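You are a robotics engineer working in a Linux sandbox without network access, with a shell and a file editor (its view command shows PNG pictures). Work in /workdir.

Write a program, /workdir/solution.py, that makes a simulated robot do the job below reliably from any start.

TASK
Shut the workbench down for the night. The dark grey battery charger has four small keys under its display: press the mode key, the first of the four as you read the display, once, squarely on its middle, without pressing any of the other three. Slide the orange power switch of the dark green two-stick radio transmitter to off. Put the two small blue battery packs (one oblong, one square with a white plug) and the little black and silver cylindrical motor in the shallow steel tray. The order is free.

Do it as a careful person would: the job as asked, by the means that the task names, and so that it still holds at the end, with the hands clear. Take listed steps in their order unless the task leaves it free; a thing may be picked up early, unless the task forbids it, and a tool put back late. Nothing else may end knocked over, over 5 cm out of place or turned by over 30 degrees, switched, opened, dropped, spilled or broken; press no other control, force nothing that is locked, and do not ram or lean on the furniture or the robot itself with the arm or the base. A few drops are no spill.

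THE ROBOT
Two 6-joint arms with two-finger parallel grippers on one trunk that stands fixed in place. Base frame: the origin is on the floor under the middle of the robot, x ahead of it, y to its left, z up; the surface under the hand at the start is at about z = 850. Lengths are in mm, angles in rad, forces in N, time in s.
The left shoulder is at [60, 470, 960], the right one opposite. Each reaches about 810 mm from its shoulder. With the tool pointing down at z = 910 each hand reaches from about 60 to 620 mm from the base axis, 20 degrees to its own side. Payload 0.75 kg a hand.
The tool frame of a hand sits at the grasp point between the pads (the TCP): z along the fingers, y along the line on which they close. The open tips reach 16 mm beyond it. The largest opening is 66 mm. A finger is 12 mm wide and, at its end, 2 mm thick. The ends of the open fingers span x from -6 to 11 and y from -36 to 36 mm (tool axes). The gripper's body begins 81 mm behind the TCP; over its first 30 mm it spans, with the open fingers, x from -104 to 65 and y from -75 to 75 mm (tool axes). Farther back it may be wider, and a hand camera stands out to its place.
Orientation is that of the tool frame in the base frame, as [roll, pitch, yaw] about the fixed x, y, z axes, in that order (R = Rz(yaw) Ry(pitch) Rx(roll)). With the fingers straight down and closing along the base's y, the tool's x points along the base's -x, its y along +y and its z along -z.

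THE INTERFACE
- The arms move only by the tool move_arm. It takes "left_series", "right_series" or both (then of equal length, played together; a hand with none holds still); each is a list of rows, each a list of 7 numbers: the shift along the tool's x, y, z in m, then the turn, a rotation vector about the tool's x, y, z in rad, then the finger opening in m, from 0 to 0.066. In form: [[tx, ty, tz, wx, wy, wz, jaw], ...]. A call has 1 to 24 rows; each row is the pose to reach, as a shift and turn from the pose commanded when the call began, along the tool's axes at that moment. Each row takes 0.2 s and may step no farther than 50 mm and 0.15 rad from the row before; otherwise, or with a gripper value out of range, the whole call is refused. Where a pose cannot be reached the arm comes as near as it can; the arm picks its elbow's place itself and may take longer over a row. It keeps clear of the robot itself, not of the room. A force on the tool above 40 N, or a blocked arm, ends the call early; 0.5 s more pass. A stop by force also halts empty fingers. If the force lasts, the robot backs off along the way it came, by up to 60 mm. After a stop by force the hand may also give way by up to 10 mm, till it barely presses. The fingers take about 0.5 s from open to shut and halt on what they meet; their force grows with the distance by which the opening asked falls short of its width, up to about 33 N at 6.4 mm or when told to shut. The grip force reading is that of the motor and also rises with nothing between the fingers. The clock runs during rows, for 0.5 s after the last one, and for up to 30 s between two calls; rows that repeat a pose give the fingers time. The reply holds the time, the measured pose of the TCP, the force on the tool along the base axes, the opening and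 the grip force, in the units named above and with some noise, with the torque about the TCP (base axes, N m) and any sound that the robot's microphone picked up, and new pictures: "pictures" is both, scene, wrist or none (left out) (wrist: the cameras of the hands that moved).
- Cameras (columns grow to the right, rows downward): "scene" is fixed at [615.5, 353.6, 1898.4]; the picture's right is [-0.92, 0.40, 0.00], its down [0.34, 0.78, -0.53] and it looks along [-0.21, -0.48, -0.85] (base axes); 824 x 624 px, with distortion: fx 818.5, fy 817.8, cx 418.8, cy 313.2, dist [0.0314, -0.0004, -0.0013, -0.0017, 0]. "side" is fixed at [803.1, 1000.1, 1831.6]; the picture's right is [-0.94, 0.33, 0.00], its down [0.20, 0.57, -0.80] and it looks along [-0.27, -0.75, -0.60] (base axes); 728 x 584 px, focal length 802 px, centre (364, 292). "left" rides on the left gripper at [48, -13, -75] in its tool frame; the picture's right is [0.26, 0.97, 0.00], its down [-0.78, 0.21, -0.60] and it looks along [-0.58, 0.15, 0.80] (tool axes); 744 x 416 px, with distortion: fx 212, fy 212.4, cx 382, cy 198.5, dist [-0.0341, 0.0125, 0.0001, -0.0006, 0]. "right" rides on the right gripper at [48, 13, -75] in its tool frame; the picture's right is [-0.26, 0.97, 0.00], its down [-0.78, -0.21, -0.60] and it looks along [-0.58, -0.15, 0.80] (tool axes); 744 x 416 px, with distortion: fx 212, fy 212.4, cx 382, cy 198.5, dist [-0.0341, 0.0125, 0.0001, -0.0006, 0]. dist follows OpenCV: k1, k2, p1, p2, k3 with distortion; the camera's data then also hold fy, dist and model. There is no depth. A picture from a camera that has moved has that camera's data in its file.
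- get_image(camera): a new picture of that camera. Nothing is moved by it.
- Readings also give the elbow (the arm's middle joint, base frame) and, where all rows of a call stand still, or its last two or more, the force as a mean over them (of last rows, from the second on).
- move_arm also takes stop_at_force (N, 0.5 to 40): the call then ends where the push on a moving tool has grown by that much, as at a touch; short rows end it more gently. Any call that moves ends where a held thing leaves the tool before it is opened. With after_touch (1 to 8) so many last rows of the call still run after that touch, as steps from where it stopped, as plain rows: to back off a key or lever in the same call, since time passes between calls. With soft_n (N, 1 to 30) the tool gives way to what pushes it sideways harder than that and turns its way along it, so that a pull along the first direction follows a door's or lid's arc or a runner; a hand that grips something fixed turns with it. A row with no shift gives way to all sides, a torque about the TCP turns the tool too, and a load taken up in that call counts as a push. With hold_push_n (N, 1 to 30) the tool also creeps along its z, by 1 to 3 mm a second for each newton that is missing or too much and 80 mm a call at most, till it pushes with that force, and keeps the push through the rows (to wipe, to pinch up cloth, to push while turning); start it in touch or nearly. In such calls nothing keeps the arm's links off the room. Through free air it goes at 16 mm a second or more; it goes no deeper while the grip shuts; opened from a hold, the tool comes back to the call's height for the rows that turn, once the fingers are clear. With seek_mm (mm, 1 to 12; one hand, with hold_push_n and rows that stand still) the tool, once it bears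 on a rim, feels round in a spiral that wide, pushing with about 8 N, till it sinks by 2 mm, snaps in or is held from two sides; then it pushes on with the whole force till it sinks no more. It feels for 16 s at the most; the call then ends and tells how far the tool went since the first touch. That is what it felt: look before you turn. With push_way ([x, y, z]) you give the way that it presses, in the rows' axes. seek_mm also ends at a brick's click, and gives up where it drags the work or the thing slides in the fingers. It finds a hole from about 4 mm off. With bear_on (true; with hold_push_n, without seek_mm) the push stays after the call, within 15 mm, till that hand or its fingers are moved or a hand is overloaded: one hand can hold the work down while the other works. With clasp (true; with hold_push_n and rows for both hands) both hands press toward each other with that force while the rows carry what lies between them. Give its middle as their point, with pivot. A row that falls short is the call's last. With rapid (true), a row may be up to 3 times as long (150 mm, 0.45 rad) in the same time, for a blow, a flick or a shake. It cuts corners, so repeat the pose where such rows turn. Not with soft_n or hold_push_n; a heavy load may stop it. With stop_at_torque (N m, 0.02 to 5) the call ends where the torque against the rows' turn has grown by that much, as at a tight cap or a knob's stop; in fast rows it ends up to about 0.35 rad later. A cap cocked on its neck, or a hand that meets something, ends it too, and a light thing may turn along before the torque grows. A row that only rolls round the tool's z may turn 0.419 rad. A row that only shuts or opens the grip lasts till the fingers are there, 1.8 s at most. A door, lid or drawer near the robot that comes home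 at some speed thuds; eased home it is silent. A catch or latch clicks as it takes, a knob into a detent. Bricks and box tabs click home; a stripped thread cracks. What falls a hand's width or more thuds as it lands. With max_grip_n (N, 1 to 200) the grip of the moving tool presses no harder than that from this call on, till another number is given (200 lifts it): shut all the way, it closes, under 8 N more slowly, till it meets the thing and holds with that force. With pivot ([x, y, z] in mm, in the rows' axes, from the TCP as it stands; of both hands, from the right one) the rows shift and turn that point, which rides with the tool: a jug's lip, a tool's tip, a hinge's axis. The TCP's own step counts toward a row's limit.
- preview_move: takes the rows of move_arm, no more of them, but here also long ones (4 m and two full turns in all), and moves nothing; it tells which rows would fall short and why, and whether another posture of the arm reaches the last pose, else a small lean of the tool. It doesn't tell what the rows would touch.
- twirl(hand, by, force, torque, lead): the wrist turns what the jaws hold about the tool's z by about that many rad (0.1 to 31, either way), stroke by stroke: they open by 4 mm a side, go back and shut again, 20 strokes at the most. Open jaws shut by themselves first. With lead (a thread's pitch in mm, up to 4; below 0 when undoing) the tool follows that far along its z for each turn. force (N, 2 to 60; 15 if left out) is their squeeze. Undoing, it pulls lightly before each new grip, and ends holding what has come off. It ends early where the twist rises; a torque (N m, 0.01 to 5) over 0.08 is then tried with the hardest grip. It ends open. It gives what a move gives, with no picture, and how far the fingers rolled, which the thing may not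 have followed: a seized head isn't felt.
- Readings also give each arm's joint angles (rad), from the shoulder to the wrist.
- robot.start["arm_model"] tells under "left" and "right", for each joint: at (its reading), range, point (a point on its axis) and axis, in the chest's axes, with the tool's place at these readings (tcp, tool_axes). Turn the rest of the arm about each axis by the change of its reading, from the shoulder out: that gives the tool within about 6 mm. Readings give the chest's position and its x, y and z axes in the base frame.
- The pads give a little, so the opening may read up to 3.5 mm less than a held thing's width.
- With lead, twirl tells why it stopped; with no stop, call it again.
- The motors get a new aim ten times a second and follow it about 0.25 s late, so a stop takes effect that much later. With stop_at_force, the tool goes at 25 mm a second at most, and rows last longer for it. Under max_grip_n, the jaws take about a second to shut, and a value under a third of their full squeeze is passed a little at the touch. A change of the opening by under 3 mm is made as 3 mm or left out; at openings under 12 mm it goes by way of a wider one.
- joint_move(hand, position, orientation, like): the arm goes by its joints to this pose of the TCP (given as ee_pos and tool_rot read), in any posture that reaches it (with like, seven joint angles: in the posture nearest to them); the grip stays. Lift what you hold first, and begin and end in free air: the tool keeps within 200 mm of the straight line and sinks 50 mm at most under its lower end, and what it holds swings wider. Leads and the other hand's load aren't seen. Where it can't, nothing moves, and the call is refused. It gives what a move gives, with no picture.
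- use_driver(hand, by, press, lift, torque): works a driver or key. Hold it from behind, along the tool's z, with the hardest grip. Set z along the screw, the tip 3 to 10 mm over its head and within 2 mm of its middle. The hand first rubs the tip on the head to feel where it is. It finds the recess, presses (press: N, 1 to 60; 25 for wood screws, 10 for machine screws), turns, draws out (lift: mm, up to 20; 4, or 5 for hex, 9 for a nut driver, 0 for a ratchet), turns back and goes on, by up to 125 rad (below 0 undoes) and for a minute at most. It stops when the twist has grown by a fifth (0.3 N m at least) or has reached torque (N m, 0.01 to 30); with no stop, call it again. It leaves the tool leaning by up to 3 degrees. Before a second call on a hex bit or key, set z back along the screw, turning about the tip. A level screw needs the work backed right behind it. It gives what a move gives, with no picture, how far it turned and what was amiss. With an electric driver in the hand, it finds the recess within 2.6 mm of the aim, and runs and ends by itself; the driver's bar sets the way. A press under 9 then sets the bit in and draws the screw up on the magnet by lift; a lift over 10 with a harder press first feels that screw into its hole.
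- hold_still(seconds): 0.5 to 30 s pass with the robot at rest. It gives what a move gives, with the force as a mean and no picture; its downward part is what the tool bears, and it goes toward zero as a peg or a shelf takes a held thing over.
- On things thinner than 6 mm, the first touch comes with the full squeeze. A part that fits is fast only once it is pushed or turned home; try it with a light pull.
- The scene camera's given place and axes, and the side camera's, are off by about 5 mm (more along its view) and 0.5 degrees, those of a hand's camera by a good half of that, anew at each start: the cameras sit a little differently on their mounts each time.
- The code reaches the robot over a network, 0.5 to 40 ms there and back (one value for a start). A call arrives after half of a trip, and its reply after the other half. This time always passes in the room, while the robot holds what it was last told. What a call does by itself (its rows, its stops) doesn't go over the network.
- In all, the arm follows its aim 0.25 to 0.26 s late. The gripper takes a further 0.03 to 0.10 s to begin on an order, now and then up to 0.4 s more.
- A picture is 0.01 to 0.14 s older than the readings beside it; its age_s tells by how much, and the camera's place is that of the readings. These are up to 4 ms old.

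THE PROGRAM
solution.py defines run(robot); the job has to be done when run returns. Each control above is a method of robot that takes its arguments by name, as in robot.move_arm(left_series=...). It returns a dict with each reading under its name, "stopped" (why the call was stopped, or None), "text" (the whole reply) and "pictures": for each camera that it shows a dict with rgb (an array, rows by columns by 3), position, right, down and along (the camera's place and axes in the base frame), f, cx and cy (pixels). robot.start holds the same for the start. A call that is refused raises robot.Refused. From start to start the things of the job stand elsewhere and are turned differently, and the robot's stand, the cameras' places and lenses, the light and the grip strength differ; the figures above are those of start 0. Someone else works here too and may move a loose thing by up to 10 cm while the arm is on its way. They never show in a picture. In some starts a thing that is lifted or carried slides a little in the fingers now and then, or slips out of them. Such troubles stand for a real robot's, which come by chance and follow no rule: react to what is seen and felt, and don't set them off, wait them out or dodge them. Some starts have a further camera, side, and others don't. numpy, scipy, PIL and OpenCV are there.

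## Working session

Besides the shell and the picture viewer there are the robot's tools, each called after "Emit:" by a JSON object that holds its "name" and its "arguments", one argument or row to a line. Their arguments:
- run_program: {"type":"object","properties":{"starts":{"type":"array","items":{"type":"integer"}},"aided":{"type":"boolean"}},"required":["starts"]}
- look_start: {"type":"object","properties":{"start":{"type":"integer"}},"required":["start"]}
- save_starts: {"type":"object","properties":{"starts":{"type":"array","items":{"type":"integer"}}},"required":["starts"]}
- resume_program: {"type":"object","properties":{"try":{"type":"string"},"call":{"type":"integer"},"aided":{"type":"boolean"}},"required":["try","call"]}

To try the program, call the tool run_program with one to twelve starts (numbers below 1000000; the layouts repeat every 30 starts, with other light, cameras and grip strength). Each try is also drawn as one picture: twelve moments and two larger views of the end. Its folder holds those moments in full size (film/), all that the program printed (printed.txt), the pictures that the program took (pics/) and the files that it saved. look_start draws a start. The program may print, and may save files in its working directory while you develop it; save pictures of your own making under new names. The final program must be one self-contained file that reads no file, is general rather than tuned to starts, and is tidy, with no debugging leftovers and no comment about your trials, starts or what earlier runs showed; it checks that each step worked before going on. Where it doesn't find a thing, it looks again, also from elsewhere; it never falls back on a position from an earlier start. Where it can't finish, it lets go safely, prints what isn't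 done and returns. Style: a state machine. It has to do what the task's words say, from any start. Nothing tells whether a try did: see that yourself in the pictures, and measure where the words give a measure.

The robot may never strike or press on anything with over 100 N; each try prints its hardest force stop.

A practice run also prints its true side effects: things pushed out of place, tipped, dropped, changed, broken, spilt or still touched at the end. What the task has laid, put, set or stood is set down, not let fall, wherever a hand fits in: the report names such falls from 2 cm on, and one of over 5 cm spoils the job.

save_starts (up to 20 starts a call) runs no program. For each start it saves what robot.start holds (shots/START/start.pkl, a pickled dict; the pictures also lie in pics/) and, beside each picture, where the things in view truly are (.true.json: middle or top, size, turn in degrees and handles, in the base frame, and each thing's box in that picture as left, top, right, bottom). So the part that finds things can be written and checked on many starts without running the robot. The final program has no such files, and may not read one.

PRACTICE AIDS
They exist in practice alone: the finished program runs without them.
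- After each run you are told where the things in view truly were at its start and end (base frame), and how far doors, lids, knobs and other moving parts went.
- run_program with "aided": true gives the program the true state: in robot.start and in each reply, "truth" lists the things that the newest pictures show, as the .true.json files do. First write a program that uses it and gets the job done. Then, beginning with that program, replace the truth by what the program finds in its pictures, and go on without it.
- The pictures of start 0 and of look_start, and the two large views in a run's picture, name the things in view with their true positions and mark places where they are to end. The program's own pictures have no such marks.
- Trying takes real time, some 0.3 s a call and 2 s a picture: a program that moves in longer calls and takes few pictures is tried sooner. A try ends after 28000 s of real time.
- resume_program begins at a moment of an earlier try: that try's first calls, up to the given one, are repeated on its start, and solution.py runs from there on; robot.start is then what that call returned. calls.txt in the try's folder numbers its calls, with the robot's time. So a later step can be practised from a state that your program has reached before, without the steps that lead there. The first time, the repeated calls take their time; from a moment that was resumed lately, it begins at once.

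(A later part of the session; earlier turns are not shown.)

Emit:
{"name": "run_program", "arguments": {
  "starts": [320,323,324,329,318,312]
}}

```text
start 320: the program ran to its end; ended at 335 s after 109 calls; force stops 0; side effects: none; picture: runs/074_start320/film.png
truly, at the start (base frame, mm): charger mode key middle [759.0, -262.0, 883.0], slid to -0.0 (shut 0.0, open 1.0); radio power switch middle [406.0, 223.0, 892.0], slid to 10.0 (shut 0.0, open 10.0); flat battery pack middle [261.0, -113.0, 856.0], turned -74.0 degrees; steel parts tray top [420.0, -7.0, 852.0], turned -90.0 degrees; small battery pack middle [289.0, 72.0, 855.0], turned -127.0 degrees; brushless motor middle [414.0, -180.0, 858.0], turned -9.0 degrees; charger minus key middle [761.0, -280.0, 883.0], slid to -0.0 (shut 0.0, open 1.0); charger plus key middle [764.0, -298.0, 883.0], slid to -0.0 (shut 0.0, open 1.0); charger start key middle [766.0, -315.0, 883.0], slid to -0.0 (shut 0.0, open 1.0); steering stick middle [434.0, 177.0, 913.0], turned to 0.0 degrees (shut 0.0, open 25.0); throttle stick middle [434.0, 269.0, 913.0], turned to -0.0 degrees (shut 0.0, open 25.0); radio transmitter middle [434.0, 223.0, 869.0], turned -90.0 degrees; steel parts tray middle [420.0, -7.0, 860.0], turned -90.0 degrees; cleaning brush middle [580.0, 293.0, 867.0], turned -10.0 degrees; front left wheel middle [581.0, -432.0, 938.0], turned to -0.0 degrees (shut 0.0, open 360.0); charge lead socket middle [594.0, -534.0, 857.0], turned 49.0 degrees
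truly, at the end (base frame, mm): charger mode key middle [759.0, -262.0, 883.0], slid to -0.0 (shut 0.0, open 1.0); radio power switch middle [393.0, 223.0, 892.0], slid to -0.0 (shut 0.0, open 10.0); flat battery pack middle [421.0, -37.0, 858.0], turned -87.0 degrees; steel parts tray top [420.0, -7.0, 852.0], turned -90.0 degrees; small battery pack middle [415.0, 28.0, 857.0], turned -157.0 degrees; brushless motor middle [428.0, -1.0, 860.0], turned -35.0 degrees; charger minus key middle [761.0, -280.0, 883.0], slid to -0.0 (shut 0.0, open 1.0); charger plus key middle [764.0, -298.0, 883.0], slid to -0.0 (shut 0.0, open 1.0); charger start key middle [766.0, -315.0, 883.0], slid to -0.0 (shut 0.0, open 1.0); front left wheel middle [581.0, -432.0, 938.0], turned to -0.0 degrees (shut 0.0, open 360.0); steering tie rod middle [566.0, -382.0, 957.0], turned to -0.0 degrees (shut 0.0, open 30.0); throttle stick middle [431.0, 269.0, 913.0], turned to -0.0 degrees (shut 0.0, open 25.0); charge lead socket middle [594.0, -534.0, 857.0], turned 49.0 degrees; right steering knuckle middle [581.0, -340.0, 963.0], turned to 0.0 degrees (shut 0.0, open 28.0)
truly, parts that move: charger mode key slides from 0 (shut) to 1 (open) mm: -0 at the start, -0 to 1.2 on the way, -0 at the end; radio power switch slides from 0 (shut) to 10 (open) mm: 10 at the start, -0 to 10 on the way, -0 at the end; charger minus key slides from 0 (shut) to 1 (open) mm: -0 at the start, -0 to -0 on the way, -0 at the end; charger plus key slides from 0 (shut) to 1 (open) mm: -0 at the start, -0 to -0 on the way, -0 at the end; charger start key slides from 0 (shut) to 1 (open) mm: -0 at the start, -0 to -0 on the way, -0 at the end; steering stick turns from 0 (shut) to 25 (open) degrees: 0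 at the start, 0 to 0 on the way, 0 at the end; throttle stick turns from 0 (shut) to 25 (open) degrees: -0 at the start, -0 to -0 on the way, -0 at the end; front left wheel turns from 0 (shut) to 360 (open) degrees: -0 at the start, -0 to -0 on the way, -0 at the end
The workbench is shut down.

start 323: the program ran to its end; ended at 321 s after 101 calls; force stops 0; side effects: none; picture: runs/074_start323/film.png
truly, at the start (base frame, mm): charger mode key middle [809.0, -312.0, 883.0], slid to -0.0 (shut 0.0, open 1.0); radio power switch middle [390.0, 130.0, 892.0], slid to 10.0 (shut 0.0, open 10.0); flat battery pack middle [301.0, -251.0, 856.0], turned 25.0 degrees; steel parts tray top [404.0, -100.0, 852.0], turned -90.0 degrees; small battery pack middle [320.0, -60.0, 855.0], turned 166.0 degrees; brushless motor middle [432.0, -285.0, 858.0], turned -80.0 degrees; charger minus key middle [811.0, -330.0, 883.0], slid to -0.0 (shut 0.0, open 1.0); charger plus key middle [814.0, -348.0, 883.0], slid to -0.0 (shut 0.0, open 1.0); charger start key middle [816.0, -365.0, 883.0], slid to -0.0 (shut 0.0, open 1.0); steering stick middle [418.0, 84.0, 913.0], turned to 0.0 degrees (shut 0.0, open 25.0); throttle stick middle [418.0, 176.0, 913.0], turned to -0.0 degrees (shut 0.0, open 25.0); radio transmitter middle [418.0, 130.0, 869.0], turned -90.0 degrees; steel parts tray middle [404.0, -100.0, 860.0], turned -90.0 degrees; front right wheel middle [631.0, -380.0, 966.0], turned to -0.0 degrees (shut 0.0, open 360.0); cleaning brush middle [564.0, 200.0, 867.0], turned -10.0 degrees; cream pack balance plug middle [706.0, -376.0, 988.0], turned -35.0 degrees
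truly, at the end (base frame, mm): charger mode key middle [809.0, -312.0, 883.0], slid to -0.0 (shut 0.0, open 1.0); radio power switch middle [376.0, 130.0, 892.0], slid to -0.0 (shut 0.0, open 10.0); flat battery pack middle [408.0, -66.0, 858.0], turned 40.0 degrees; steel parts tray top [404.0, -100.0, 852.0], turned -90.0 degrees; small battery pack middle [398.0, -130.0, 857.0], turned 168.0 degrees; brushless motor middle [387.0, -96.0, 860.0], turned -93.0 degrees; charger minus key middle [811.0, -330.0, 883.0], slid to -0.0 (shut 0.0, open 1.0); charger plus key middle [814.0, -348.0, 883.0], slid to -0.0 (shut 0.0, open 1.0); charger start key middle [816.0, -365.0, 883.0], slid to -0.0 (shut 0.0, open 1.0); front left wheel middle [631.0, -482.0, 938.0], turned to -0.0 degrees (shut 0.0, open 360.0)
truly, parts that move: charger mode key slides from 0 (shut) to 1 (open) mm: -0 at the start, -0 to 1.2 on the way, -0 at the end; radio power switch slides from 0 (shut) to 10 (open) mm: 10 at the start, -0 to 10 on the way, -0 at the end; charger minus key slides from 0 (shut) to 1 (open) mm: -0 at the start, -0 to -0 on the way, -0 at the end; charger plus key slides from 0 (shut) to 1 (open) mm: -0 at the start, -0 to -0 on the way, -0 at the end; charger start key slides from 0 (shut) to 1 (open) mm: -0 at the start, -0 to -0 on the way, -0 at the end; steering stick turns from 0 (shut) to 25 (open) degrees: 0 at the start, 0 to 0 on the way, 0 at the end; throttle stick turns from 0 (shut) to 25 (open) degrees: -0 at the start, -0 to -0 on the way, -0 at the end; front right wheel turns from 0 (shut) to 360 (open) degrees: -0 at the start, -0 to -0 on the way, -0 at the end
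The workbench is shut down.

start 324: the program ran to its end; ended at 326 s after 103 calls; force stops 0; side effects: none; picture: runs/074_start324/film.png
truly, at the start (base frame, mm): charger mode key middle [759.0, -262.0, 883.0], slid to -0.0 (shut 0.0, open 1.0); radio power switch middle [406.0, 118.0, 892.0], slid to 10.0 (shut 0.0, open 10.0); flat battery pack middle [330.0, -182.0, 856.0], turned -130.0 degrees; steel parts tray top [420.0, -112.0, 852.0], turned -90.0 degrees; small battery pack middle [332.0, -31.0, 855.0], turned 18.0 degrees; brushless motor middle [453.0, -248.0, 858.0], turned -65.0 degrees; charger minus key middle [761.0, -280.0, 883.0], slid to -0.0 (shut 0.0, open 1.0); charger plus key middle [764.0, -298.0, 883.0], slid to -0.0 (shut 0.0, open 1.0); charger start key middle [766.0, -315.0, 883.0], slid to -0.0 (shut 0.0, open 1.0); front right wheel middle [581.0, -330.0, 966.0], turned to -0.0 degrees (shut 0.0, open 360.0); right steering knuckle middle [581.0, -340.0, 963.0], turned to 0.0 degrees (shut 0.0, open 28.0); steering tie rod middle [566.0, -382.0, 957.0], turned to -0.0 degrees (shut 0.0, open 30.0); steel parts tray middle [420.0, -112.0, 860.0], turned -90.0 degrees; left steering knuckle middle [581.0, -422.0, 941.0], turned to 0.0 degrees (shut 0.0, open 28.0); front left wheel middle [581.0, -432.0, 938.0], turned to -0.0 degrees (shut 0.0, open 360.0); cream pack balance plug middle [656.0, -326.0, 988.0], turned -35.0 degrees
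truly, at the end (base frame, mm): charger mode key middle [759.0, -262.0, 883.0], slid to -0.0 (shut 0.0, open 1.0); radio power switch middle [394.0, 118.0, 892.0], slid to -0.0 (shut 0.0, open 10.0); flat battery pack middle [420.0, -144.0, 858.0], turned -128.0 degrees; steel parts tray top [420.0, -112.0, 852.0], turned -90.0 degrees; small battery pack middle [414.0, -82.0, 857.0], turned 18.0 degrees; brushless motor middle [432.0, -112.0, 860.0], turned -49.0 degrees; charger minus key middle [761.0, -280.0, 883.0], slid to -0.0 (shut 0.0, open 1.0); charger plus key middle [764.0, -298.0, 883.0], slid to -0.0 (shut 0.0, open 1.0); charger start key middle [766.0, -315.0, 883.0], slid to -0.0 (shut 0.0, open 1.0); front left wheel middle [581.0, -432.0, 938.0], turned to -0.0 degrees (shut 0.0, open 360.0); left steering knuckle middle [581.0, -422.0, 941.0], turned to 0.0 degrees (shut 0.0, open 28.0); steering tie rod middle [566.0, -382.0, 957.0], turned to -0.0 degrees (shut 0.0, open 30.0); charge lead socket middle [594.0, -534.0, 857.0], turned 49.0 degrees
truly, parts that move: charger mode key slides from 0 (shut) to 1 (open) mm: -0 at the start, -0 to 1.2 on the way, -0 at the end; radio power switch slides from 0 (shut) to 10 (open) mm: 10 at the start, -0 to 10 on the way, -0 at the end; charger minus key slides from 0 (shut) to 1 (open) mm: -0 at the start, -0 to -0 on the way, -0 at the end; charger plus key slides from 0 (shut) to 1 (open) mm: -0 at the start, -0 to -0 on the way, -0 at the end; charger start key slides from 0 (shut) to 1 (open) mm: -0 at the start, -0 to -0 on the way, -0 at the end; front right wheel turns from 0 (shut) to 360 (open) degrees: -0 at the start, -0 to -0 on the way, -0 at the end; right steering knuckle turns from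 0 (shut) to 28 (open) degrees: 0 at the start, 0 to 0 on the way, 0 at the end; steering tie rod turns from 0 (shut) to 30 (open) degrees: -0 at the start, -0 to -0 on the way, -0 at the end
The workbench is shut down.

start 329: the program ran to its end; ended at 327 s after 105 calls; force stops 0; side effects: none; picture: runs/074_start329/film.png
truly, at the start (base frame, mm): charger mode key middle [759.0, -212.0, 883.0], slid to -0.0 (shut 0.0, open 1.0); radio power switch middle [406.0, 47.0, 892.0], slid to 10.0 (shut 0.0, open 10.0); flat battery pack middle [291.0, -100.0, 856.0], turned 66.0 degrees; steel parts tray top [420.0, -183.0, 852.0], turned -90.0 degrees; small battery pack middle [253.0, -220.0, 855.0], turned 172.0 degrees; brushless motor middle [519.0, -255.0, 858.0], turned 39.0 degrees; charger minus key middle [761.0, -230.0, 883.0], slid to -0.0 (shut 0.0, open 1.0); charger plus key middle [764.0, -248.0, 883.0], slid to -0.0 (shut 0.0, open 1.0); charger start key middle [766.0, -265.0, 883.0], slid to -0.0 (shut 0.0, open 1.0); steel parts tray middle [420.0, -183.0, 860.0], turned -90.0 degrees; steering stick middle [434.0, 1.0, 913.0], turned to 0.0 degrees (shut 0.0, open 25.0); front right wheel middle [581.0, -280.0, 966.0], turned to -0.0 degrees (shut 0.0, open 360.0); pickup body shell middle [689.0, 455.0, 888.0], turned -90.0 degrees; radio transmitter middle [434.0, 47.0, 869.0], turned -90.0 degrees; front left wheel middle [581.0, -382.0, 938.0], turned to -0.0 degrees (shut 0.0, open 360.0); throttle stick middle [434.0, 93.0, 913.0], turned to -0.0 degrees (shut 0.0, open 25.0)
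truly, at the end (base frame, mm): charger mode key middle [759.0, -212.0, 883.0], slid to -0.0 (shut 0.0, open 1.0); radio power switch middle [393.0, 48.0, 892.0], slid to -0.0 (shut 0.0, open 10.0); flat battery pack middle [413.0, -211.0, 858.0], turned 52.0 degrees; steel parts tray top [420.0, -183.0, 852.0], turned -90.0 degrees; small battery pack middle [426.0, -152.0, 857.0], turned 173.0 degrees; brushless motor middle [439.0, -183.0, 860.0], turned 97.0 degrees; charger minus key middle [761.0, -230.0, 883.0], slid to -0.0 (shut 0.0, open 1.0); charger plus key middle [764.0, -248.0, 883.0], slid to -0.0 (shut 0.0, open 1.0); charger start key middle [766.0, -265.0, 883.0], slid to -0.0 (shut 0.0, open 1.0); front left wheel middle [581.0, -382.0, 938.0], turned to -0.0 degrees (shut 0.0, open 360.0); charge lead socket middle [594.0, -484.0, 857.0], turned 49.0 degrees
truly, parts that move: charger mode key slides from 0 (shut) to 1 (open) mm: -0 at the start, -0 to 1.2 on the way, -0 at the end; radio power switch slides from 0 (shut) to 10 (open) mm: 10 at the start, -0 to 10 on the way, -0 at the end; charger minus key slides from 0 (shut) to 1 (open) mm: -0 at the start, -0 to -0 on the way, -0 at the end; charger plus key slides from 0 (shut) to 1 (open) mm: -0 at the start, -0 to -0 on the way, -0 at the end; charger start key slides from 0 (shut) to 1 (open) mm: -0 at the start, -0 to -0 on the way, -0 at the end; steering stick turns from 0 (shut) to 25 (open) degrees: 0 at the start, 0 to 0 on the way, 0 at the end; front right wheel turns from 0 (shut) to 360 (open) degrees: -0 at the start, -0 to -0 on the way, -0 at the end; front left wheel turns from 0 (shut) to 360 (open) degrees: -0 at the start, -0 to -0 on the way, -0 at the end
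The workbench is shut down.

start 318: the program ran to its end; ended at 325 s after 103 calls; force stops 0; side effects: none; picture: runs/074_start318/film.png
truly, at the start (base frame, mm): charger mode key middle [809.0, -312.0, 883.0], slid to -0.0 (shut 0.0, open 1.0); radio power switch middle [456.0, 64.0, 892.0], slid to 10.0 (shut 0.0, open 10.0); flat battery pack middle [496.0, -271.0, 856.0], turned -15.0 degrees; steel parts tray top [470.0, -166.0, 852.0], turned -90.0 degrees; small battery pack middle [313.0, -83.0, 855.0], turned 179.0 degrees; brushless motor middle [369.0, -276.0, 858.0], turned -72.0 degrees; charger minus key middle [811.0, -330.0, 883.0], slid to -0.0 (shut 0.0, open 1.0); charger plus key middle [814.0, -348.0, 883.0], slid to -0.0 (shut 0.0, open 1.0); charger start key middle [816.0, -365.0, 883.0], slid to -0.0 (shut 0.0, open 1.0); steel parts tray middle [470.0, -166.0, 860.0], turned -90.0 degrees; steering stick middle [484.0, 18.0, 913.0], turned to 0.0 degrees (shut 0.0, open 25.0); radio transmitter middle [484.0, 64.0, 869.0], turned -90.0 degrees; front right wheel middle [631.0, -380.0, 966.0], turned to -0.0 degrees (shut 0.0, open 360.0); throttle stick middle [484.0, 110.0, 913.0], turned to -0.0 degrees (shut 0.0, open 25.0); pickup body shell middle [739.0, 355.0, 888.0], turned -90.0 degrees
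truly, at the end (base frame, mm): charger mode key middle [809.0, -312.0, 883.0], slid to -0.0 (shut 0.0, open 1.0); radio power switch middle [444.0, 64.0, 892.0], slid to -0.0 (shut 0.0, open 10.0); flat battery pack middle [470.0, -136.0, 858.0], turned -91.0 degrees; steel parts tray top [470.0, -166.0, 852.0], turned -90.0 degrees; small battery pack middle [465.0, -196.0, 857.0], turned 179.0 degrees; brushless motor middle [489.0, -167.0, 860.0], turned 80.0 degrees; charger minus key middle [811.0, -330.0, 883.0], slid to -0.0 (shut 0.0, open 1.0); charger plus key middle [814.0, -348.0, 883.0], slid to -0.0 (shut 0.0, open 1.0); charger start key middle [816.0, -365.0, 883.0], slid to -0.0 (shut 0.0, open 1.0); front left wheel middle [631.0, -482.0, 938.0], turned to -0.0 degrees (shut 0.0, open 360.0)
truly, parts that move: charger mode key slides from 0 (shut) to 1 (open) mm: -0 at the start, -0 to 1.2 on the way, -0 at the end; radio power switch slides from 0 (shut) to 10 (open) mm: 10 at the start, -0 to 10 on the way, -0 at the end; charger minus key slides from 0 (shut) to 1 (open) mm: -0 at the start, -0 to -0 on the way, -0 at the end; charger plus key slides from 0 (shut) to 1 (open) mm: -0 at the start, -0 to -0 on the way, -0 at the end; charger start key slides from 0 (shut) to 1 (open) mm: -0 at the start, -0 to -0 on the way, -0 at the end; steering stick turns from 0 (shut) to 25 (open) degrees: 0 at the start, 0 to 0 on the way, 0 at the end; front right wheel turns from 0 (shut) to 360 (open) degrees: -0 at the start, -0 to -0 on the way, -0 at the end; throttle stick turns from 0 (shut) to 25 (open) degrees: -0 at the start, -0 to -0 on the way, -0 at the end
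The workbench is shut down.

start 312: the program ran to its end; ended at 349 s after 112 calls; force stops 0; side effects: none; picture: runs/074_start312/film.png
truly, at the start (base frame, mm): charger mode key middle [758.0, -262.0, 883.0], slid to -0.0 (shut 0.0, open 1.0); radio power switch middle [457.0, 180.0, 892.0], slid to 10.0 (shut 0.0, open 10.0); flat battery pack middle [349.0, -56.0, 856.0], turned 25.0 degrees; steel parts tray top [471.0, -50.0, 852.0], turned -90.0 degrees; small battery pack middle [331.0, 134.0, 855.0], turned -63.0 degrees; brushless motor middle [380.0, -272.0, 858.0], turned -21.0 degrees; charger minus key middle [761.0, -280.0, 883.0], slid to -0.0 (shut 0.0, open 1.0); charger plus key middle [764.0, -298.0, 883.0], slid to -0.0 (shut 0.0, open 1.0); charger start key middle [766.0, -316.0, 883.0], slid to -0.0 (shut 0.0, open 1.0); steering stick middle [485.0, 134.0, 913.0], turned to 0.0 degrees (shut 0.0, open 25.0); throttle stick middle [485.0, 226.0, 913.0], turned to -0.0 degrees (shut 0.0, open 25.0); radio transmitter middle [485.0, 180.0, 869.0], turned -90.0 degrees; steel parts tray middle [471.0, -50.0, 860.0], turned -90.0 degrees; front left wheel middle [581.0, -432.0, 938.0], turned to -0.0 degrees (shut 0.0, open 360.0); charge lead socket middle [594.0, -534.0, 857.0], turned 49.0 degrees
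truly, at the end (base frame, mm): charger mode key middle [758.0, -262.0, 883.0], slid to -0.0 (shut 0.0, open 1.0); radio power switch middle [444.0, 180.0, 892.0], slid to -0.0 (shut 0.0, open 10.0); flat battery pack middle [462.0, -80.0, 858.0], turned 85.0 degrees; steel parts tray top [471.0, -50.0, 852.0], turned -90.0 degrees; small battery pack middle [465.0, -18.0, 857.0], turned -62.0 degrees; brushless motor middle [489.0, -51.0, 860.0], turned 114.0 degrees; charger minus key middle [761.0, -280.0, 883.0], slid to -0.0 (shut 0.0, open 1.0); charger plus key middle [764.0, -298.0, 883.0], slid to -0.0 (shut 0.0, open 1.0); charger start key middle [766.0, -316.0, 883.0], slid to -0.0 (shut 0.0, open 1.0); front left wheel middle [581.0, -432.0, 938.0], turned to -0.0 degrees (shut 0.0, open 360.0); charge lead socket middle [594.0, -534.0, 857.0], turned 49.0 degrees
truly, parts that move: charger mode key slides from 0 (shut) to 1 (open) mm: -0 at the start, -0 to 1.2 on the way, -0 at the end; radio power switch slides from 0 (shut) to 10 (open) mm: 10 at the start, -0 to 10 on the way, -0 at the end; charger minus key slides from 0 (shut) to 1 (open) mm: -0 at the start, -0 to -0 on the way, -0 at the end; charger plus key slides from 0 (shut) to 1 (open) mm: -0 at the start, -0 to -0 on the way, -0 at the end; charger start key slides from 0 (shut) to 1 (open) mm: -0 at the start, -0 to -0 on the way, -0 at the end; steering stick turns from 0 (shut) to 25 (open) degrees: 0 at the start, 0 to 0.1 on the way, 0.1 at the end; throttle stick turns from 0 (shut) to 25 (open) degrees: -0 at the start, -0.1 to -0 on the way, -0.1 at the end; front left wheel turns from 0 (shut) to 360 (open) degrees: -0 at the start, -0 to -0 on the way, -0 at the end
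The workbench is shut down.
```

View /workdir/runs/074_start329/film.png

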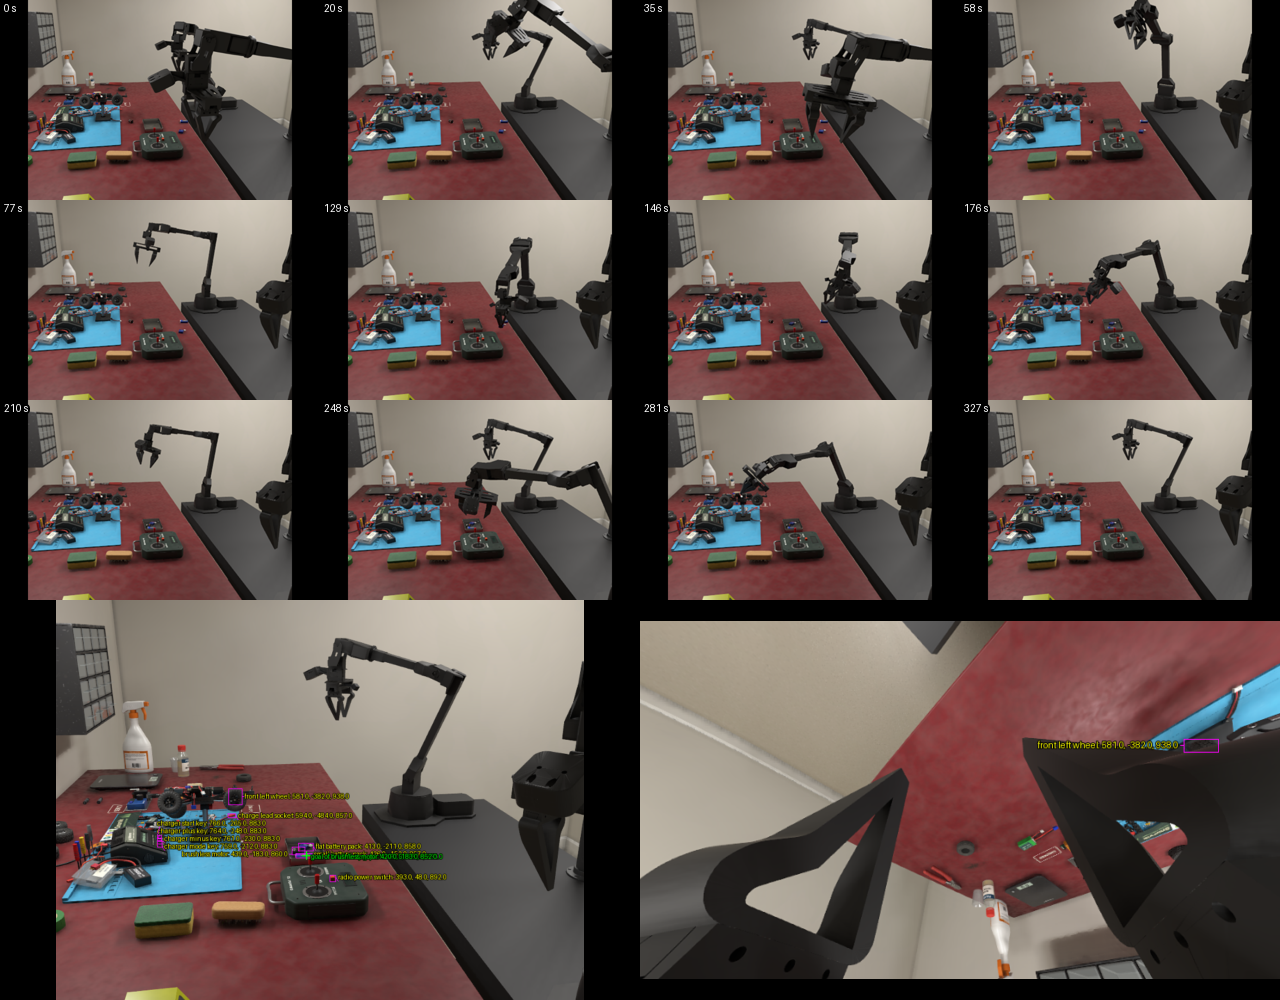

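Emit:
{"name": "run_program", "arguments": {
  "starts": [214,216,217,213,208,212]
}}

```text
start 214: the program ran to its end; ended at 335 s after 109 calls; force stops 0; side effects: none; picture: runs/075_start214/film.png
truly, at the start (base frame, mm): charger mode key middle [758.0, -262.0, 883.0], slid to -0.0 (shut 0.0, open 1.0); radio power switch middle [406.0, 15.0, 892.0], slid to 10.0 (shut 0.0, open 10.0); flat battery pack middle [374.0, -360.0, 856.0], turned 31.0 degrees; steel parts tray top [420.0, -215.0, 852.0], turned -90.0 degrees; small battery pack middle [248.0, -228.0, 855.0], turned -160.0 degrees; brushless motor middle [342.0, -420.0, 858.0], turned -147.0 degrees; charger minus key middle [761.0, -280.0, 883.0], slid to -0.0 (shut 0.0, open 1.0); charger plus key middle [764.0, -298.0, 883.0], slid to -0.0 (shut 0.0, open 1.0); charger start key middle [766.0, -316.0, 883.0], slid to -0.0 (shut 0.0, open 1.0); steel parts tray middle [420.0, -215.0, 860.0], turned -90.0 degrees; front right wheel middle [581.0, -330.0, 966.0], turned to -0.0 degrees (shut 0.0, open 360.0); steering tie rod middle [566.0, -383.0, 957.0], turned to -0.0 degrees (shut 0.0, open 30.0); left steering knuckle middle [581.0, -422.0, 941.0], turned to 0.0 degrees (shut 0.0, open 28.0); front left wheel middle [581.0, -432.0, 938.0], turned to -0.0 degrees (shut 0.0, open 360.0); steering stick middle [434.0, -31.0, 913.0], turned to 0.0 degrees (shut 0.0, open 25.0); cream pack balance plug middle [656.0, -326.0, 988.0], turned -35.0 degrees
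truly, at the end (base frame, mm): charger mode key middle [758.0, -262.0, 883.0], slid to -0.0 (shut 0.0, open 1.0); radio power switch middle [393.0, 15.0, 892.0], slid to -0.0 (shut 0.0, open 10.0); flat battery pack middle [422.0, -245.0, 858.0], turned 91.0 degrees; steel parts tray top [420.0, -215.0, 852.0], turned -90.0 degrees; small battery pack middle [413.0, -186.0, 857.0], turned -160.0 degrees; brushless motor middle [433.0, -212.0, 860.0], turned -133.0 degrees; charger minus key middle [761.0, -280.0, 883.0], slid to -0.0 (shut 0.0, open 1.0); charger plus key middle [764.0, -298.0, 883.0], slid to -0.0 (shut 0.0, open 1.0); charger start key middle [766.0, -316.0, 883.0], slid to -0.0 (shut 0.0, open 1.0); front left wheel middle [581.0, -432.0, 938.0], turned to -0.0 degrees (shut 0.0, open 360.0); left steering knuckle middle [581.0, -422.0, 941.0], turned to 0.0 degrees (shut 0.0, open 28.0); charge lead socket middle [594.0, -534.0, 857.0], turned 49.0 degrees; motor lead middle [592.0, -487.0, 856.0], turned -90.0 degrees; front right wheel middle [581.0, -330.0, 966.0], turned to -0.0 degrees (shut 0.0, open 360.0)
truly, parts that move: charger mode key slides from 0 (shut) to 1 (open) mm: -0 at the start, -0 to 1.2 on the way, -0 at the end; radio power switch slides from 0 (shut) to 10 (open) mm: 10 at the start, -0 to 10 on the way, -0 at the end; charger minus key slides from 0 (shut) to 1 (open) mm: -0 at the start, -0 to -0 on the way, -0 at the end; charger plus key slides from 0 (shut) to 1 (open) mm: -0 at the start, -0 to -0 on the way, -0 at the end; charger start key slides from 0 (shut) to 1 (open) mm: -0 at the start, -0 to -0 on the way, -0 at the end; front right wheel turns from 0 (shut) to 360 (open) degrees: -0 at the start, -0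 to -0 on the way, -0 at the end; steering tie rod turns from 0 (shut) to 30 (open) degrees: -0 at the start, -0 to -0 on the way, -0 at the end; left steering knuckle turns from 0 (shut) to 28 (open) degrees: 0 at the start, 0 to 0 on the way, 0 at the end
The workbench is shut down.

start 216: the program ran to its end; ended at 331 s after 112 calls; force stops 0; side effects: none; picture: runs/075_start216/film.png
truly, at the start (base frame, mm): charger mode key middle [758.0, -312.0, 883.0], slid to -0.0 (shut 0.0, open 1.0); radio power switch middle [443.0, 130.0, 892.0], slid to 10.0 (shut 0.0, open 10.0); flat battery pack middle [294.0, -20.0, 856.0], turned -169.0 degrees; steel parts tray top [457.0, -100.0, 852.0], turned -90.0 degrees; small battery pack middle [341.0, -82.0, 855.0], turned -161.0 degrees; brushless motor middle [522.0, -330.0, 858.0], turned -12.0 degrees; charger minus key middle [761.0, -330.0, 883.0], slid to -0.0 (shut 0.0, open 1.0); charger plus key middle [764.0, -348.0, 883.0], slid to -0.0 (shut 0.0, open 1.0); charger start key middle [766.0, -366.0, 883.0], slid to -0.0 (shut 0.0, open 1.0); steering stick middle [471.0, 84.0, 913.0], turned to 0.0 degrees (shut 0.0, open 25.0); throttle stick middle [471.0, 176.0, 913.0], turned to -0.0 degrees (shut 0.0, open 25.0); radio transmitter middle [471.0, 130.0, 869.0], turned -90.0 degrees; steel parts tray middle [457.0, -100.0, 860.0], turned -90.0 degrees; cleaning brush middle [617.0, 200.0, 867.0], turned -10.0 degrees
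truly, at the end (base frame, mm): charger mode key middle [758.0, -312.0, 883.0], slid to -0.0 (shut 0.0, open 1.0); radio power switch middle [430.0, 130.0, 892.0], slid to -0.0 (shut 0.0, open 10.0); flat battery pack middle [457.0, -131.0, 858.0], turned -93.0 degrees; steel parts tray top [457.0, -100.0, 852.0], turned -90.0 degrees; small battery pack middle [443.0, -69.0, 857.0], turned -176.0 degrees; brushless motor middle [476.0, -100.0, 860.0], turned 63.0 degrees; charger minus key middle [761.0, -330.0, 883.0], slid to -0.0 (shut 0.0, open 1.0); charger plus key middle [764.0, -348.0, 883.0], slid to -0.0 (shut 0.0, open 1.0); charger start key middle [766.0, -366.0, 883.0], slid to -0.0 (shut 0.0, open 1.0); front left wheel middle [581.0, -482.0, 938.0], turned to -0.0 degrees (shut 0.0, open 360.0); front right wheel middle [581.0, -380.0, 966.0], turned to -0.0 degrees (shut 0.0, open 360.0); charge lead socket middle [594.0, -584.0, 857.0], turned 49.0 degrees; motor lead middle [592.0, -537.0, 856.0], turned -90.0 degrees
truly, parts that move: charger mode key slides from 0 (shut) to 1 (open) mm: -0 at the start, -0 to 1.2 on the way, -0 at the end; radio power switch slides from 0 (shut) to 10 (open) mm: 10 at the start, -0 to 10 on the way, -0 at the end; charger minus key slides from 0 (shut) to 1 (open) mm: -0 at the start, -0 to -0 on the way, -0 at the end; charger plus key slides from 0 (shut) to 1 (open) mm: -0 at the start, -0 to -0 on the way, -0 at the end; charger start key slides from 0 (shut) to 1 (open) mm: -0 at the start, -0 to -0 on the way, -0 at the end; steering stick turns from 0 (shut) to 25 (open) degrees: 0 at the start, 0 to 0 on the way, 0 at the end; throttle stick turns from 0 (shut) to 25 (open) degrees: -0 at the start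, -0 to -0 on the way, -0 at the end; front left wheel turns from 0 (shut) to 360 (open) degrees: -0 at the start, -0 to -0 on the way, -0 at the end
The workbench is shut down.

start 217: the program ran to its end; ended at 323 s after 101 calls; force stops 0; side effects: none; picture: runs/075_start217/film.png
truly, at the start (base frame, mm): charger mode key middle [759.0, -262.0, 883.0], slid to -0.0 (shut 0.0, open 1.0); radio power switch middle [406.0, 81.0, 892.0], slid to 10.0 (shut 0.0, open 10.0); flat battery pack middle [248.0, -234.0, 856.0], turned -110.0 degrees; steel parts tray top [420.0, -149.0, 852.0], turned -90.0 degrees; small battery pack middle [307.0, -65.0, 855.0], turned -99.0 degrees; brushless motor middle [415.0, -324.0, 858.0], turned 115.0 degrees; charger minus key middle [761.0, -280.0, 883.0], slid to -0.0 (shut 0.0, open 1.0); charger plus key middle [764.0, -298.0, 883.0], slid to -0.0 (shut 0.0, open 1.0); charger start key middle [766.0, -315.0, 883.0], slid to -0.0 (shut 0.0, open 1.0); steering stick middle [434.0, 35.0, 913.0], turned to 0.0 degrees (shut 0.0, open 25.0); throttle stick middle [434.0, 127.0, 913.0], turned to -0.0 degrees (shut 0.0, open 25.0); radio transmitter middle [434.0, 81.0, 869.0], turned -90.0 degrees; steel parts tray middle [420.0, -149.0, 860.0], turned -90.0 degrees; front right wheel middle [581.0, -330.0, 966.0], turned to -0.0 degrees (shut 0.0, open 360.0); steering tie rod middle [566.0, -382.0, 957.0], turned to -0.0 degrees (shut 0.0, open 30.0); cleaning brush middle [580.0, 151.0, 867.0], turned -10.0 degrees
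truly, at the end (base frame, mm): charger mode key middle [759.0, -262.0, 883.0], slid to -0.0 (shut 0.0, open 1.0); radio power switch middle [394.0, 81.0, 892.0], slid to -0.0 (shut 0.0, open 10.0); flat battery pack middle [420.0, -176.0, 858.0], turned -109.0 degrees; steel parts tray top [420.0, -149.0, 852.0], turned -90.0 degrees; small battery pack middle [415.0, -119.0, 857.0], turned -174.0 degrees; brushless motor middle [438.0, -149.0, 860.0], turned 101.0 degrees; charger minus key middle [761.0, -280.0, 883.0], slid to -0.0 (shut 0.0, open 1.0); charger plus key middle [764.0, -298.0, 883.0], slid to -0.0 (shut 0.0, open 1.0); charger start key middle [766.0, -315.0, 883.0], slid to -0.0 (shut 0.0, open 1.0); front left wheel middle [581.0, -432.0, 938.0], turned to -0.0 degrees (shut 0.0, open 360.0); left steering knuckle middle [581.0, -422.0, 941.0], turned to 0.0 degrees (shut 0.0, open 28.0); steering tie rod middle [566.0, -382.0, 957.0], turned to -0.0 degrees (shut 0.0, open 30.0); charge lead socket middle [594.0, -534.0, 857.0], turned 49.0 degrees; right steering knuckle middle [581.0, -340.0, 963.0], turned to 0.0 degrees (shut 0.0, open 28.0); motor lead middle [593.0, -487.0, 856.0], turned -90.0 degrees
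truly, parts that move: charger mode key slides from 0 (shut) to 1 (open) mm: -0 at the start, -0 to 1.2 on the way, -0 at the end; radio power switch slides from 0 (shut) to 10 (open) mm: 10 at the start, -0 to 10 on the way, -0 at the end; charger minus key slides from 0 (shut) to 1 (open) mm: -0 at the start, -0 to -0 on the way, -0 at the end; charger plus key slides from 0 (shut) to 1 (open) mm: -0 at the start, -0 to -0 on the way, -0 at the end; charger start key slides from 0 (shut) to 1 (open) mm: -0 at the start, -0 to -0 on the way, -0 at the end; steering stick turns from 0 (shut) to 25 (open) degrees: 0 at the start, 0 to 0 on the way, -0 at the end; throttle stick turns from 0 (shut) to 25 (open) degrees: -0 at the start, -0 to -0 on the way, 0 at the end; front right wheel turns from 0 (shut) to 360 (open) degrees: -0 at the start, -0 to -0 on the way, -0 at the end
The workbench is shut down.

start 213: the program ran to its end; ended at 372 s after 129 calls; force stops 0; side effects: none; picture: runs/075_start213/film.png
truly, at the start (base frame, mm): charger mode key middle [759.0, -262.0, 883.0], slid to -0.0 (shut 0.0, open 1.0); radio power switch middle [476.0, 180.0, 892.0], slid to 10.0 (shut 0.0, open 10.0); flat battery pack middle [261.0, -43.0, 856.0], turned -80.0 degrees; steel parts tray top [490.0, -50.0, 852.0], turned -90.0 degrees; small battery pack middle [330.0, 117.0, 855.0], turned -65.0 degrees; brushless motor middle [345.0, -118.0, 858.0], turned 15.0 degrees; charger minus key middle [761.0, -280.0, 883.0], slid to -0.0 (shut 0.0, open 1.0); charger plus key middle [764.0, -298.0, 883.0], slid to -0.0 (shut 0.0, open 1.0); charger start key middle [766.0, -315.0, 883.0], slid to -0.0 (shut 0.0, open 1.0); steering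 stick middle [504.0, 134.0, 913.0], turned to 0.0 degrees (shut 0.0, open 25.0); throttle stick middle [504.0, 226.0, 913.0], turned to -0.0 degrees (shut 0.0, open 25.0); radio transmitter middle [504.0, 180.0, 869.0], turned -90.0 degrees; steel parts tray middle [490.0, -50.0, 860.0], turned -90.0 degrees; front left wheel middle [581.0, -432.0, 938.0], turned to -0.0 degrees (shut 0.0, open 360.0); charge lead socket middle [594.0, -534.0, 857.0], turned 49.0 degrees
truly, at the end (base frame, mm): charger mode key middle [759.0, -262.0, 883.0], slid to -0.0 (shut 0.0, open 1.0); radio power switch middle [464.0, 180.0, 892.0], slid to -0.0 (shut 0.0, open 10.0); flat battery pack middle [490.0, -80.0, 858.0], turned -94.0 degrees; steel parts tray top [490.0, -50.0, 852.0], turned -90.0 degrees; small battery pack middle [489.0, -15.0, 857.0], turned -170.0 degrees; brushless motor middle [504.0, -49.0, 860.0], turned -29.0 degrees; charger minus key middle [761.0, -280.0, 883.0], slid to -0.0 (shut 0.0, open 1.0); charger plus key middle [764.0, -298.0, 883.0], slid to -0.0 (shut 0.0, open 1.0); charger start key middle [766.0, -315.0, 883.0], slid to -0.0 (shut 0.0, open 1.0); front left wheel middle [581.0, -432.0, 938.0], turned to -0.0 degrees (shut 0.0, open 360.0); motor lead middle [593.0, -487.0, 856.0], turned -90.0 degrees; front right wheel middle [581.0, -330.0, 966.0], turned to -0.0 degrees (shut 0.0, open 360.0)
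truly, parts that move: charger mode key slides from 0 (shut) to 1 (open) mm: -0 at the start, -0 to 1.2 on the way, -0 at the end; radio power switch slides from 0 (shut) to 10 (open) mm: 10 at the start, -0 to 10 on the way, -0 at the end; charger minus key slides from 0 (shut) to 1 (open) mm: -0 at the start, -0 to -0 on the way, -0 at the end; charger plus key slides from 0 (shut) to 1 (open) mm: -0 at the start, -0 to -0 on the way, -0 at the end; charger start key slides from 0 (shut) to 1 (open) mm: -0 at the start, -0 to -0 on the way, -0 at the end; steering stick turns from 0 (shut) to 25 (open) degrees: 0 at the start, 0 to 0 on the way, 0 at the end; throttle stick turns from 0 (shut) to 25 (open) degrees: -0 at the start, -0.1 to -0 on the way, -0.1 at the end; front left wheel turns from 0 (shut) to 360 (open) degrees: -0 at the start, -0 to -0 on the way, -0 at the end
The workbench is shut down.

start 208: the program ran to its end; ended at 364 s after 119 calls; force stops 0; side effects: none; picture: runs/075_start208/film.png
truly, at the start (base frame, mm): charger mode key middle [758.0, -262.0, 883.0], slid to -0.0 (shut 0.0, open 1.0); radio power switch middle [406.0, 107.0, 892.0], slid to 10.0 (shut 0.0, open 10.0); flat battery pack middle [331.0, -290.0, 856.0], turned -27.0 degrees; steel parts tray top [420.0, -123.0, 852.0], turned -90.0 degrees; small battery pack middle [286.0, 79.0, 855.0], turned 88.0 degrees; brushless motor middle [309.0, -196.0, 858.0], turned 119.0 degrees; charger minus key middle [761.0, -280.0, 883.0], slid to -0.0 (shut 0.0, open 1.0); charger plus key middle [764.0, -298.0, 883.0], slid to -0.0 (shut 0.0, open 1.0); charger start key middle [766.0, -316.0, 883.0], slid to -0.0 (shut 0.0, open 1.0);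 front right wheel middle [581.0, -330.0, 966.0], turned to -0.0 degrees (shut 0.0, open 360.0); steel parts tray middle [420.0, -123.0, 860.0], turned -90.0 degrees; front left wheel middle [581.0, -432.0, 938.0], turned to -0.0 degrees (shut 0.0, open 360.0); cream pack balance plug middle [656.0, -326.0, 988.0], turned -35.0 degrees; battery strap middle [675.0, -318.0, 1003.0], turned to 180.0 degrees (shut 0.0, open 180.0); throttle stick middle [434.0, 153.0, 913.0], turned to -0.0 degrees (shut 0.0, open 25.0); pickup body shell middle [690.0, 405.0, 888.0], turned -90.0 degrees
truly, at the end (base frame, mm): charger mode key middle [758.0, -262.0, 883.0], slid to -0.0 (shut 0.0, open 1.0); radio power switch middle [394.0, 107.0, 892.0], slid to -0.0 (shut 0.0, open 10.0); flat battery pack middle [429.0, -150.0, 858.0], turned -42.0 degrees; steel parts tray top [420.0, -123.0, 852.0], turned -90.0 degrees; small battery pack middle [416.0, -88.0, 857.0], turned 14.0 degrees; brushless motor middle [408.0, -122.0, 860.0], turned 73.0 degrees; charger minus key middle [761.0, -280.0, 883.0], slid to -0.0 (shut 0.0, open 1.0); charger plus key middle [764.0, -298.0, 883.0], slid to -0.0 (shut 0.0, open 1.0); charger start key middle [766.0, -316.0, 883.0], slid to -0.0 (shut 0.0, open 1.0); front left wheel middle [581.0, -432.0, 938.0], turned to -0.0 degrees (shut 0.0, open 360.0); charge lead socket middle [594.0, -534.0, 857.0], turned 49.0 degrees; motor lead middle [592.0, -487.0, 856.0], turned -90.0 degrees
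truly, parts that move: charger mode key slides from 0 (shut) to 1 (open) mm: -0 at the start, -0 to 1.2 on the way, -0 at the end; radio power switch slides from 0 (shut) to 10 (open) mm: 10 at the start, -0 to 10 on the way, -0 at the end; charger minus key slides from 0 (shut) to 1 (open) mm: -0 at the start, -0 to -0 on the way, -0 at the end; charger plus key slides from 0 (shut) to 1 (open) mm: -0 at the start, -0 to -0 on the way, -0 at the end; charger start key slides from 0 (shut) to 1 (open) mm: -0 at the start, -0 to -0 on the way, -0 at the end; front right wheel turns from 0 (shut) to 360 (open) degrees: -0 at the start, -0 to -0 on the way, -0 at the end; front left wheel turns from 0 (shut) to 360 (open) degrees: -0 at the start, -0 to -0 on the way, -0 at the end; battery strap turns from 0 (shut) to 180 (open) degrees: 180 at the start, 180 to 180 on the way, 180 at the end
The workbench is shut down.

start 212: the program ran to its end; ended at 322 s after 104 calls; force stops 0; side effects: none; picture: runs/075_start212/film.png
truly, at the start (base frame, mm): charger mode key middle [759.0, -262.0, 883.0], slid to -0.0 (shut 0.0, open 1.0); radio power switch middle [406.0, 2.0, 892.0], slid to 10.0 (shut 0.0, open 10.0); flat battery pack middle [323.0, -234.0, 856.0], turned -21.0 degrees; steel parts tray top [420.0, -228.0, 852.0], turned -90.0 degrees; small battery pack middle [262.0, -201.0, 855.0], turned 31.0 degrees; brushless motor middle [526.0, -358.0, 858.0], turned 16.0 degrees; charger minus key middle [761.0, -280.0, 883.0], slid to -0.0 (shut 0.0, open 1.0); charger plus key middle [764.0, -298.0, 883.0], slid to -0.0 (shut 0.0, open 1.0); charger start key middle [766.0, -315.0, 883.0], slid to -0.0 (shut 0.0, open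 1.0); steering tie rod middle [566.0, -382.0, 957.0], turned to -0.0 degrees (shut 0.0, open 30.0); steering servo arm middle [573.0, -384.0, 962.0], turned to 0.0 degrees (shut 0.0, open 30.0); right steering knuckle middle [581.0, -340.0, 963.0], turned to 0.0 degrees (shut 0.0, open 28.0); front right wheel middle [581.0, -330.0, 966.0], turned to -0.0 degrees (shut 0.0, open 360.0); left steering knuckle middle [581.0, -422.0, 941.0], turned to 0.0 degrees (shut 0.0, open 28.0); front left wheel middle [581.0, -432.0, 938.0], turned to -0.0 degrees (shut 0.0, open 360.0); balance wire middle [660.0, -343.0, 996.0]
truly, at the end (base frame, mm): charger mode key middle [759.0, -262.0, 883.0], slid to -0.0 (shut 0.0, open 1.0); radio power switch middle [394.0, 3.0, 892.0], slid to -0.0 (shut 0.0, open 10.0); flat battery pack middle [419.0, -194.0, 858.0], turned -36.0 degrees; steel parts tray top [420.0, -227.0, 852.0], turned -90.0 degrees; small battery pack middle [425.0, -257.0, 857.0], turned 17.0 degrees; brushless motor middle [441.0, -223.0, 860.0], turned 85.0 degrees; charger minus key middle [761.0, -280.0, 883.0], slid to -0.0 (shut 0.0, open 1.0); charger start key middle [766.0, -315.0, 883.0], slid to -0.0 (shut 0.0, open 1.0); front left wheel middle [581.0, -432.0, 938.0], turned to -0.0 degrees (shut 0.0, open 360.0); steering tie rod middle [566.0, -382.0, 957.0], turned to -0.0 degrees (shut 0.0, open 30.0); left steering knuckle middle [581.0, -422.0, 941.0], turned to 0.0 degrees (shut 0.0, open 28.0); charge lead socket middle [594.0, -534.0, 857.0], turned 49.0 degrees
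truly, parts that move: charger mode key slides from 0 (shut) to 1 (open) mm: -0 at the start, -0 to 1.2 on the way, -0 at the end; radio power switch slides from 0 (shut) to 10 (open) mm: 10 at the start, -0 to 10 on the way, -0 at the end; charger minus key slides from 0 (shut) to 1 (open) mm: -0 at the start, -0 to -0 on the way, -0 at the end; charger plus key slides from 0 (shut) to 1 (open) mm: -0 at the start, -0 to -0 on the way, -0 at the end; charger start key slides from 0 (shut) to 1 (open) mm: -0 at the start, -0 to -0 on the way, -0 at the end; steering tie rod turns from 0 (shut) to 30 (open) degrees: -0 at the start, -0 to -0 on the way, -0 at the end; steering servo arm turns from 0 (shut) to 30 (open) degrees: 0 at the start, 0 to 0 on the way, 0 at the end; right steering knuckle turns from 0 (shut) to 28 (open) degrees: 0 at the start, 0 to 0 on the way, 0 at the end
The workbench is shut down.
```

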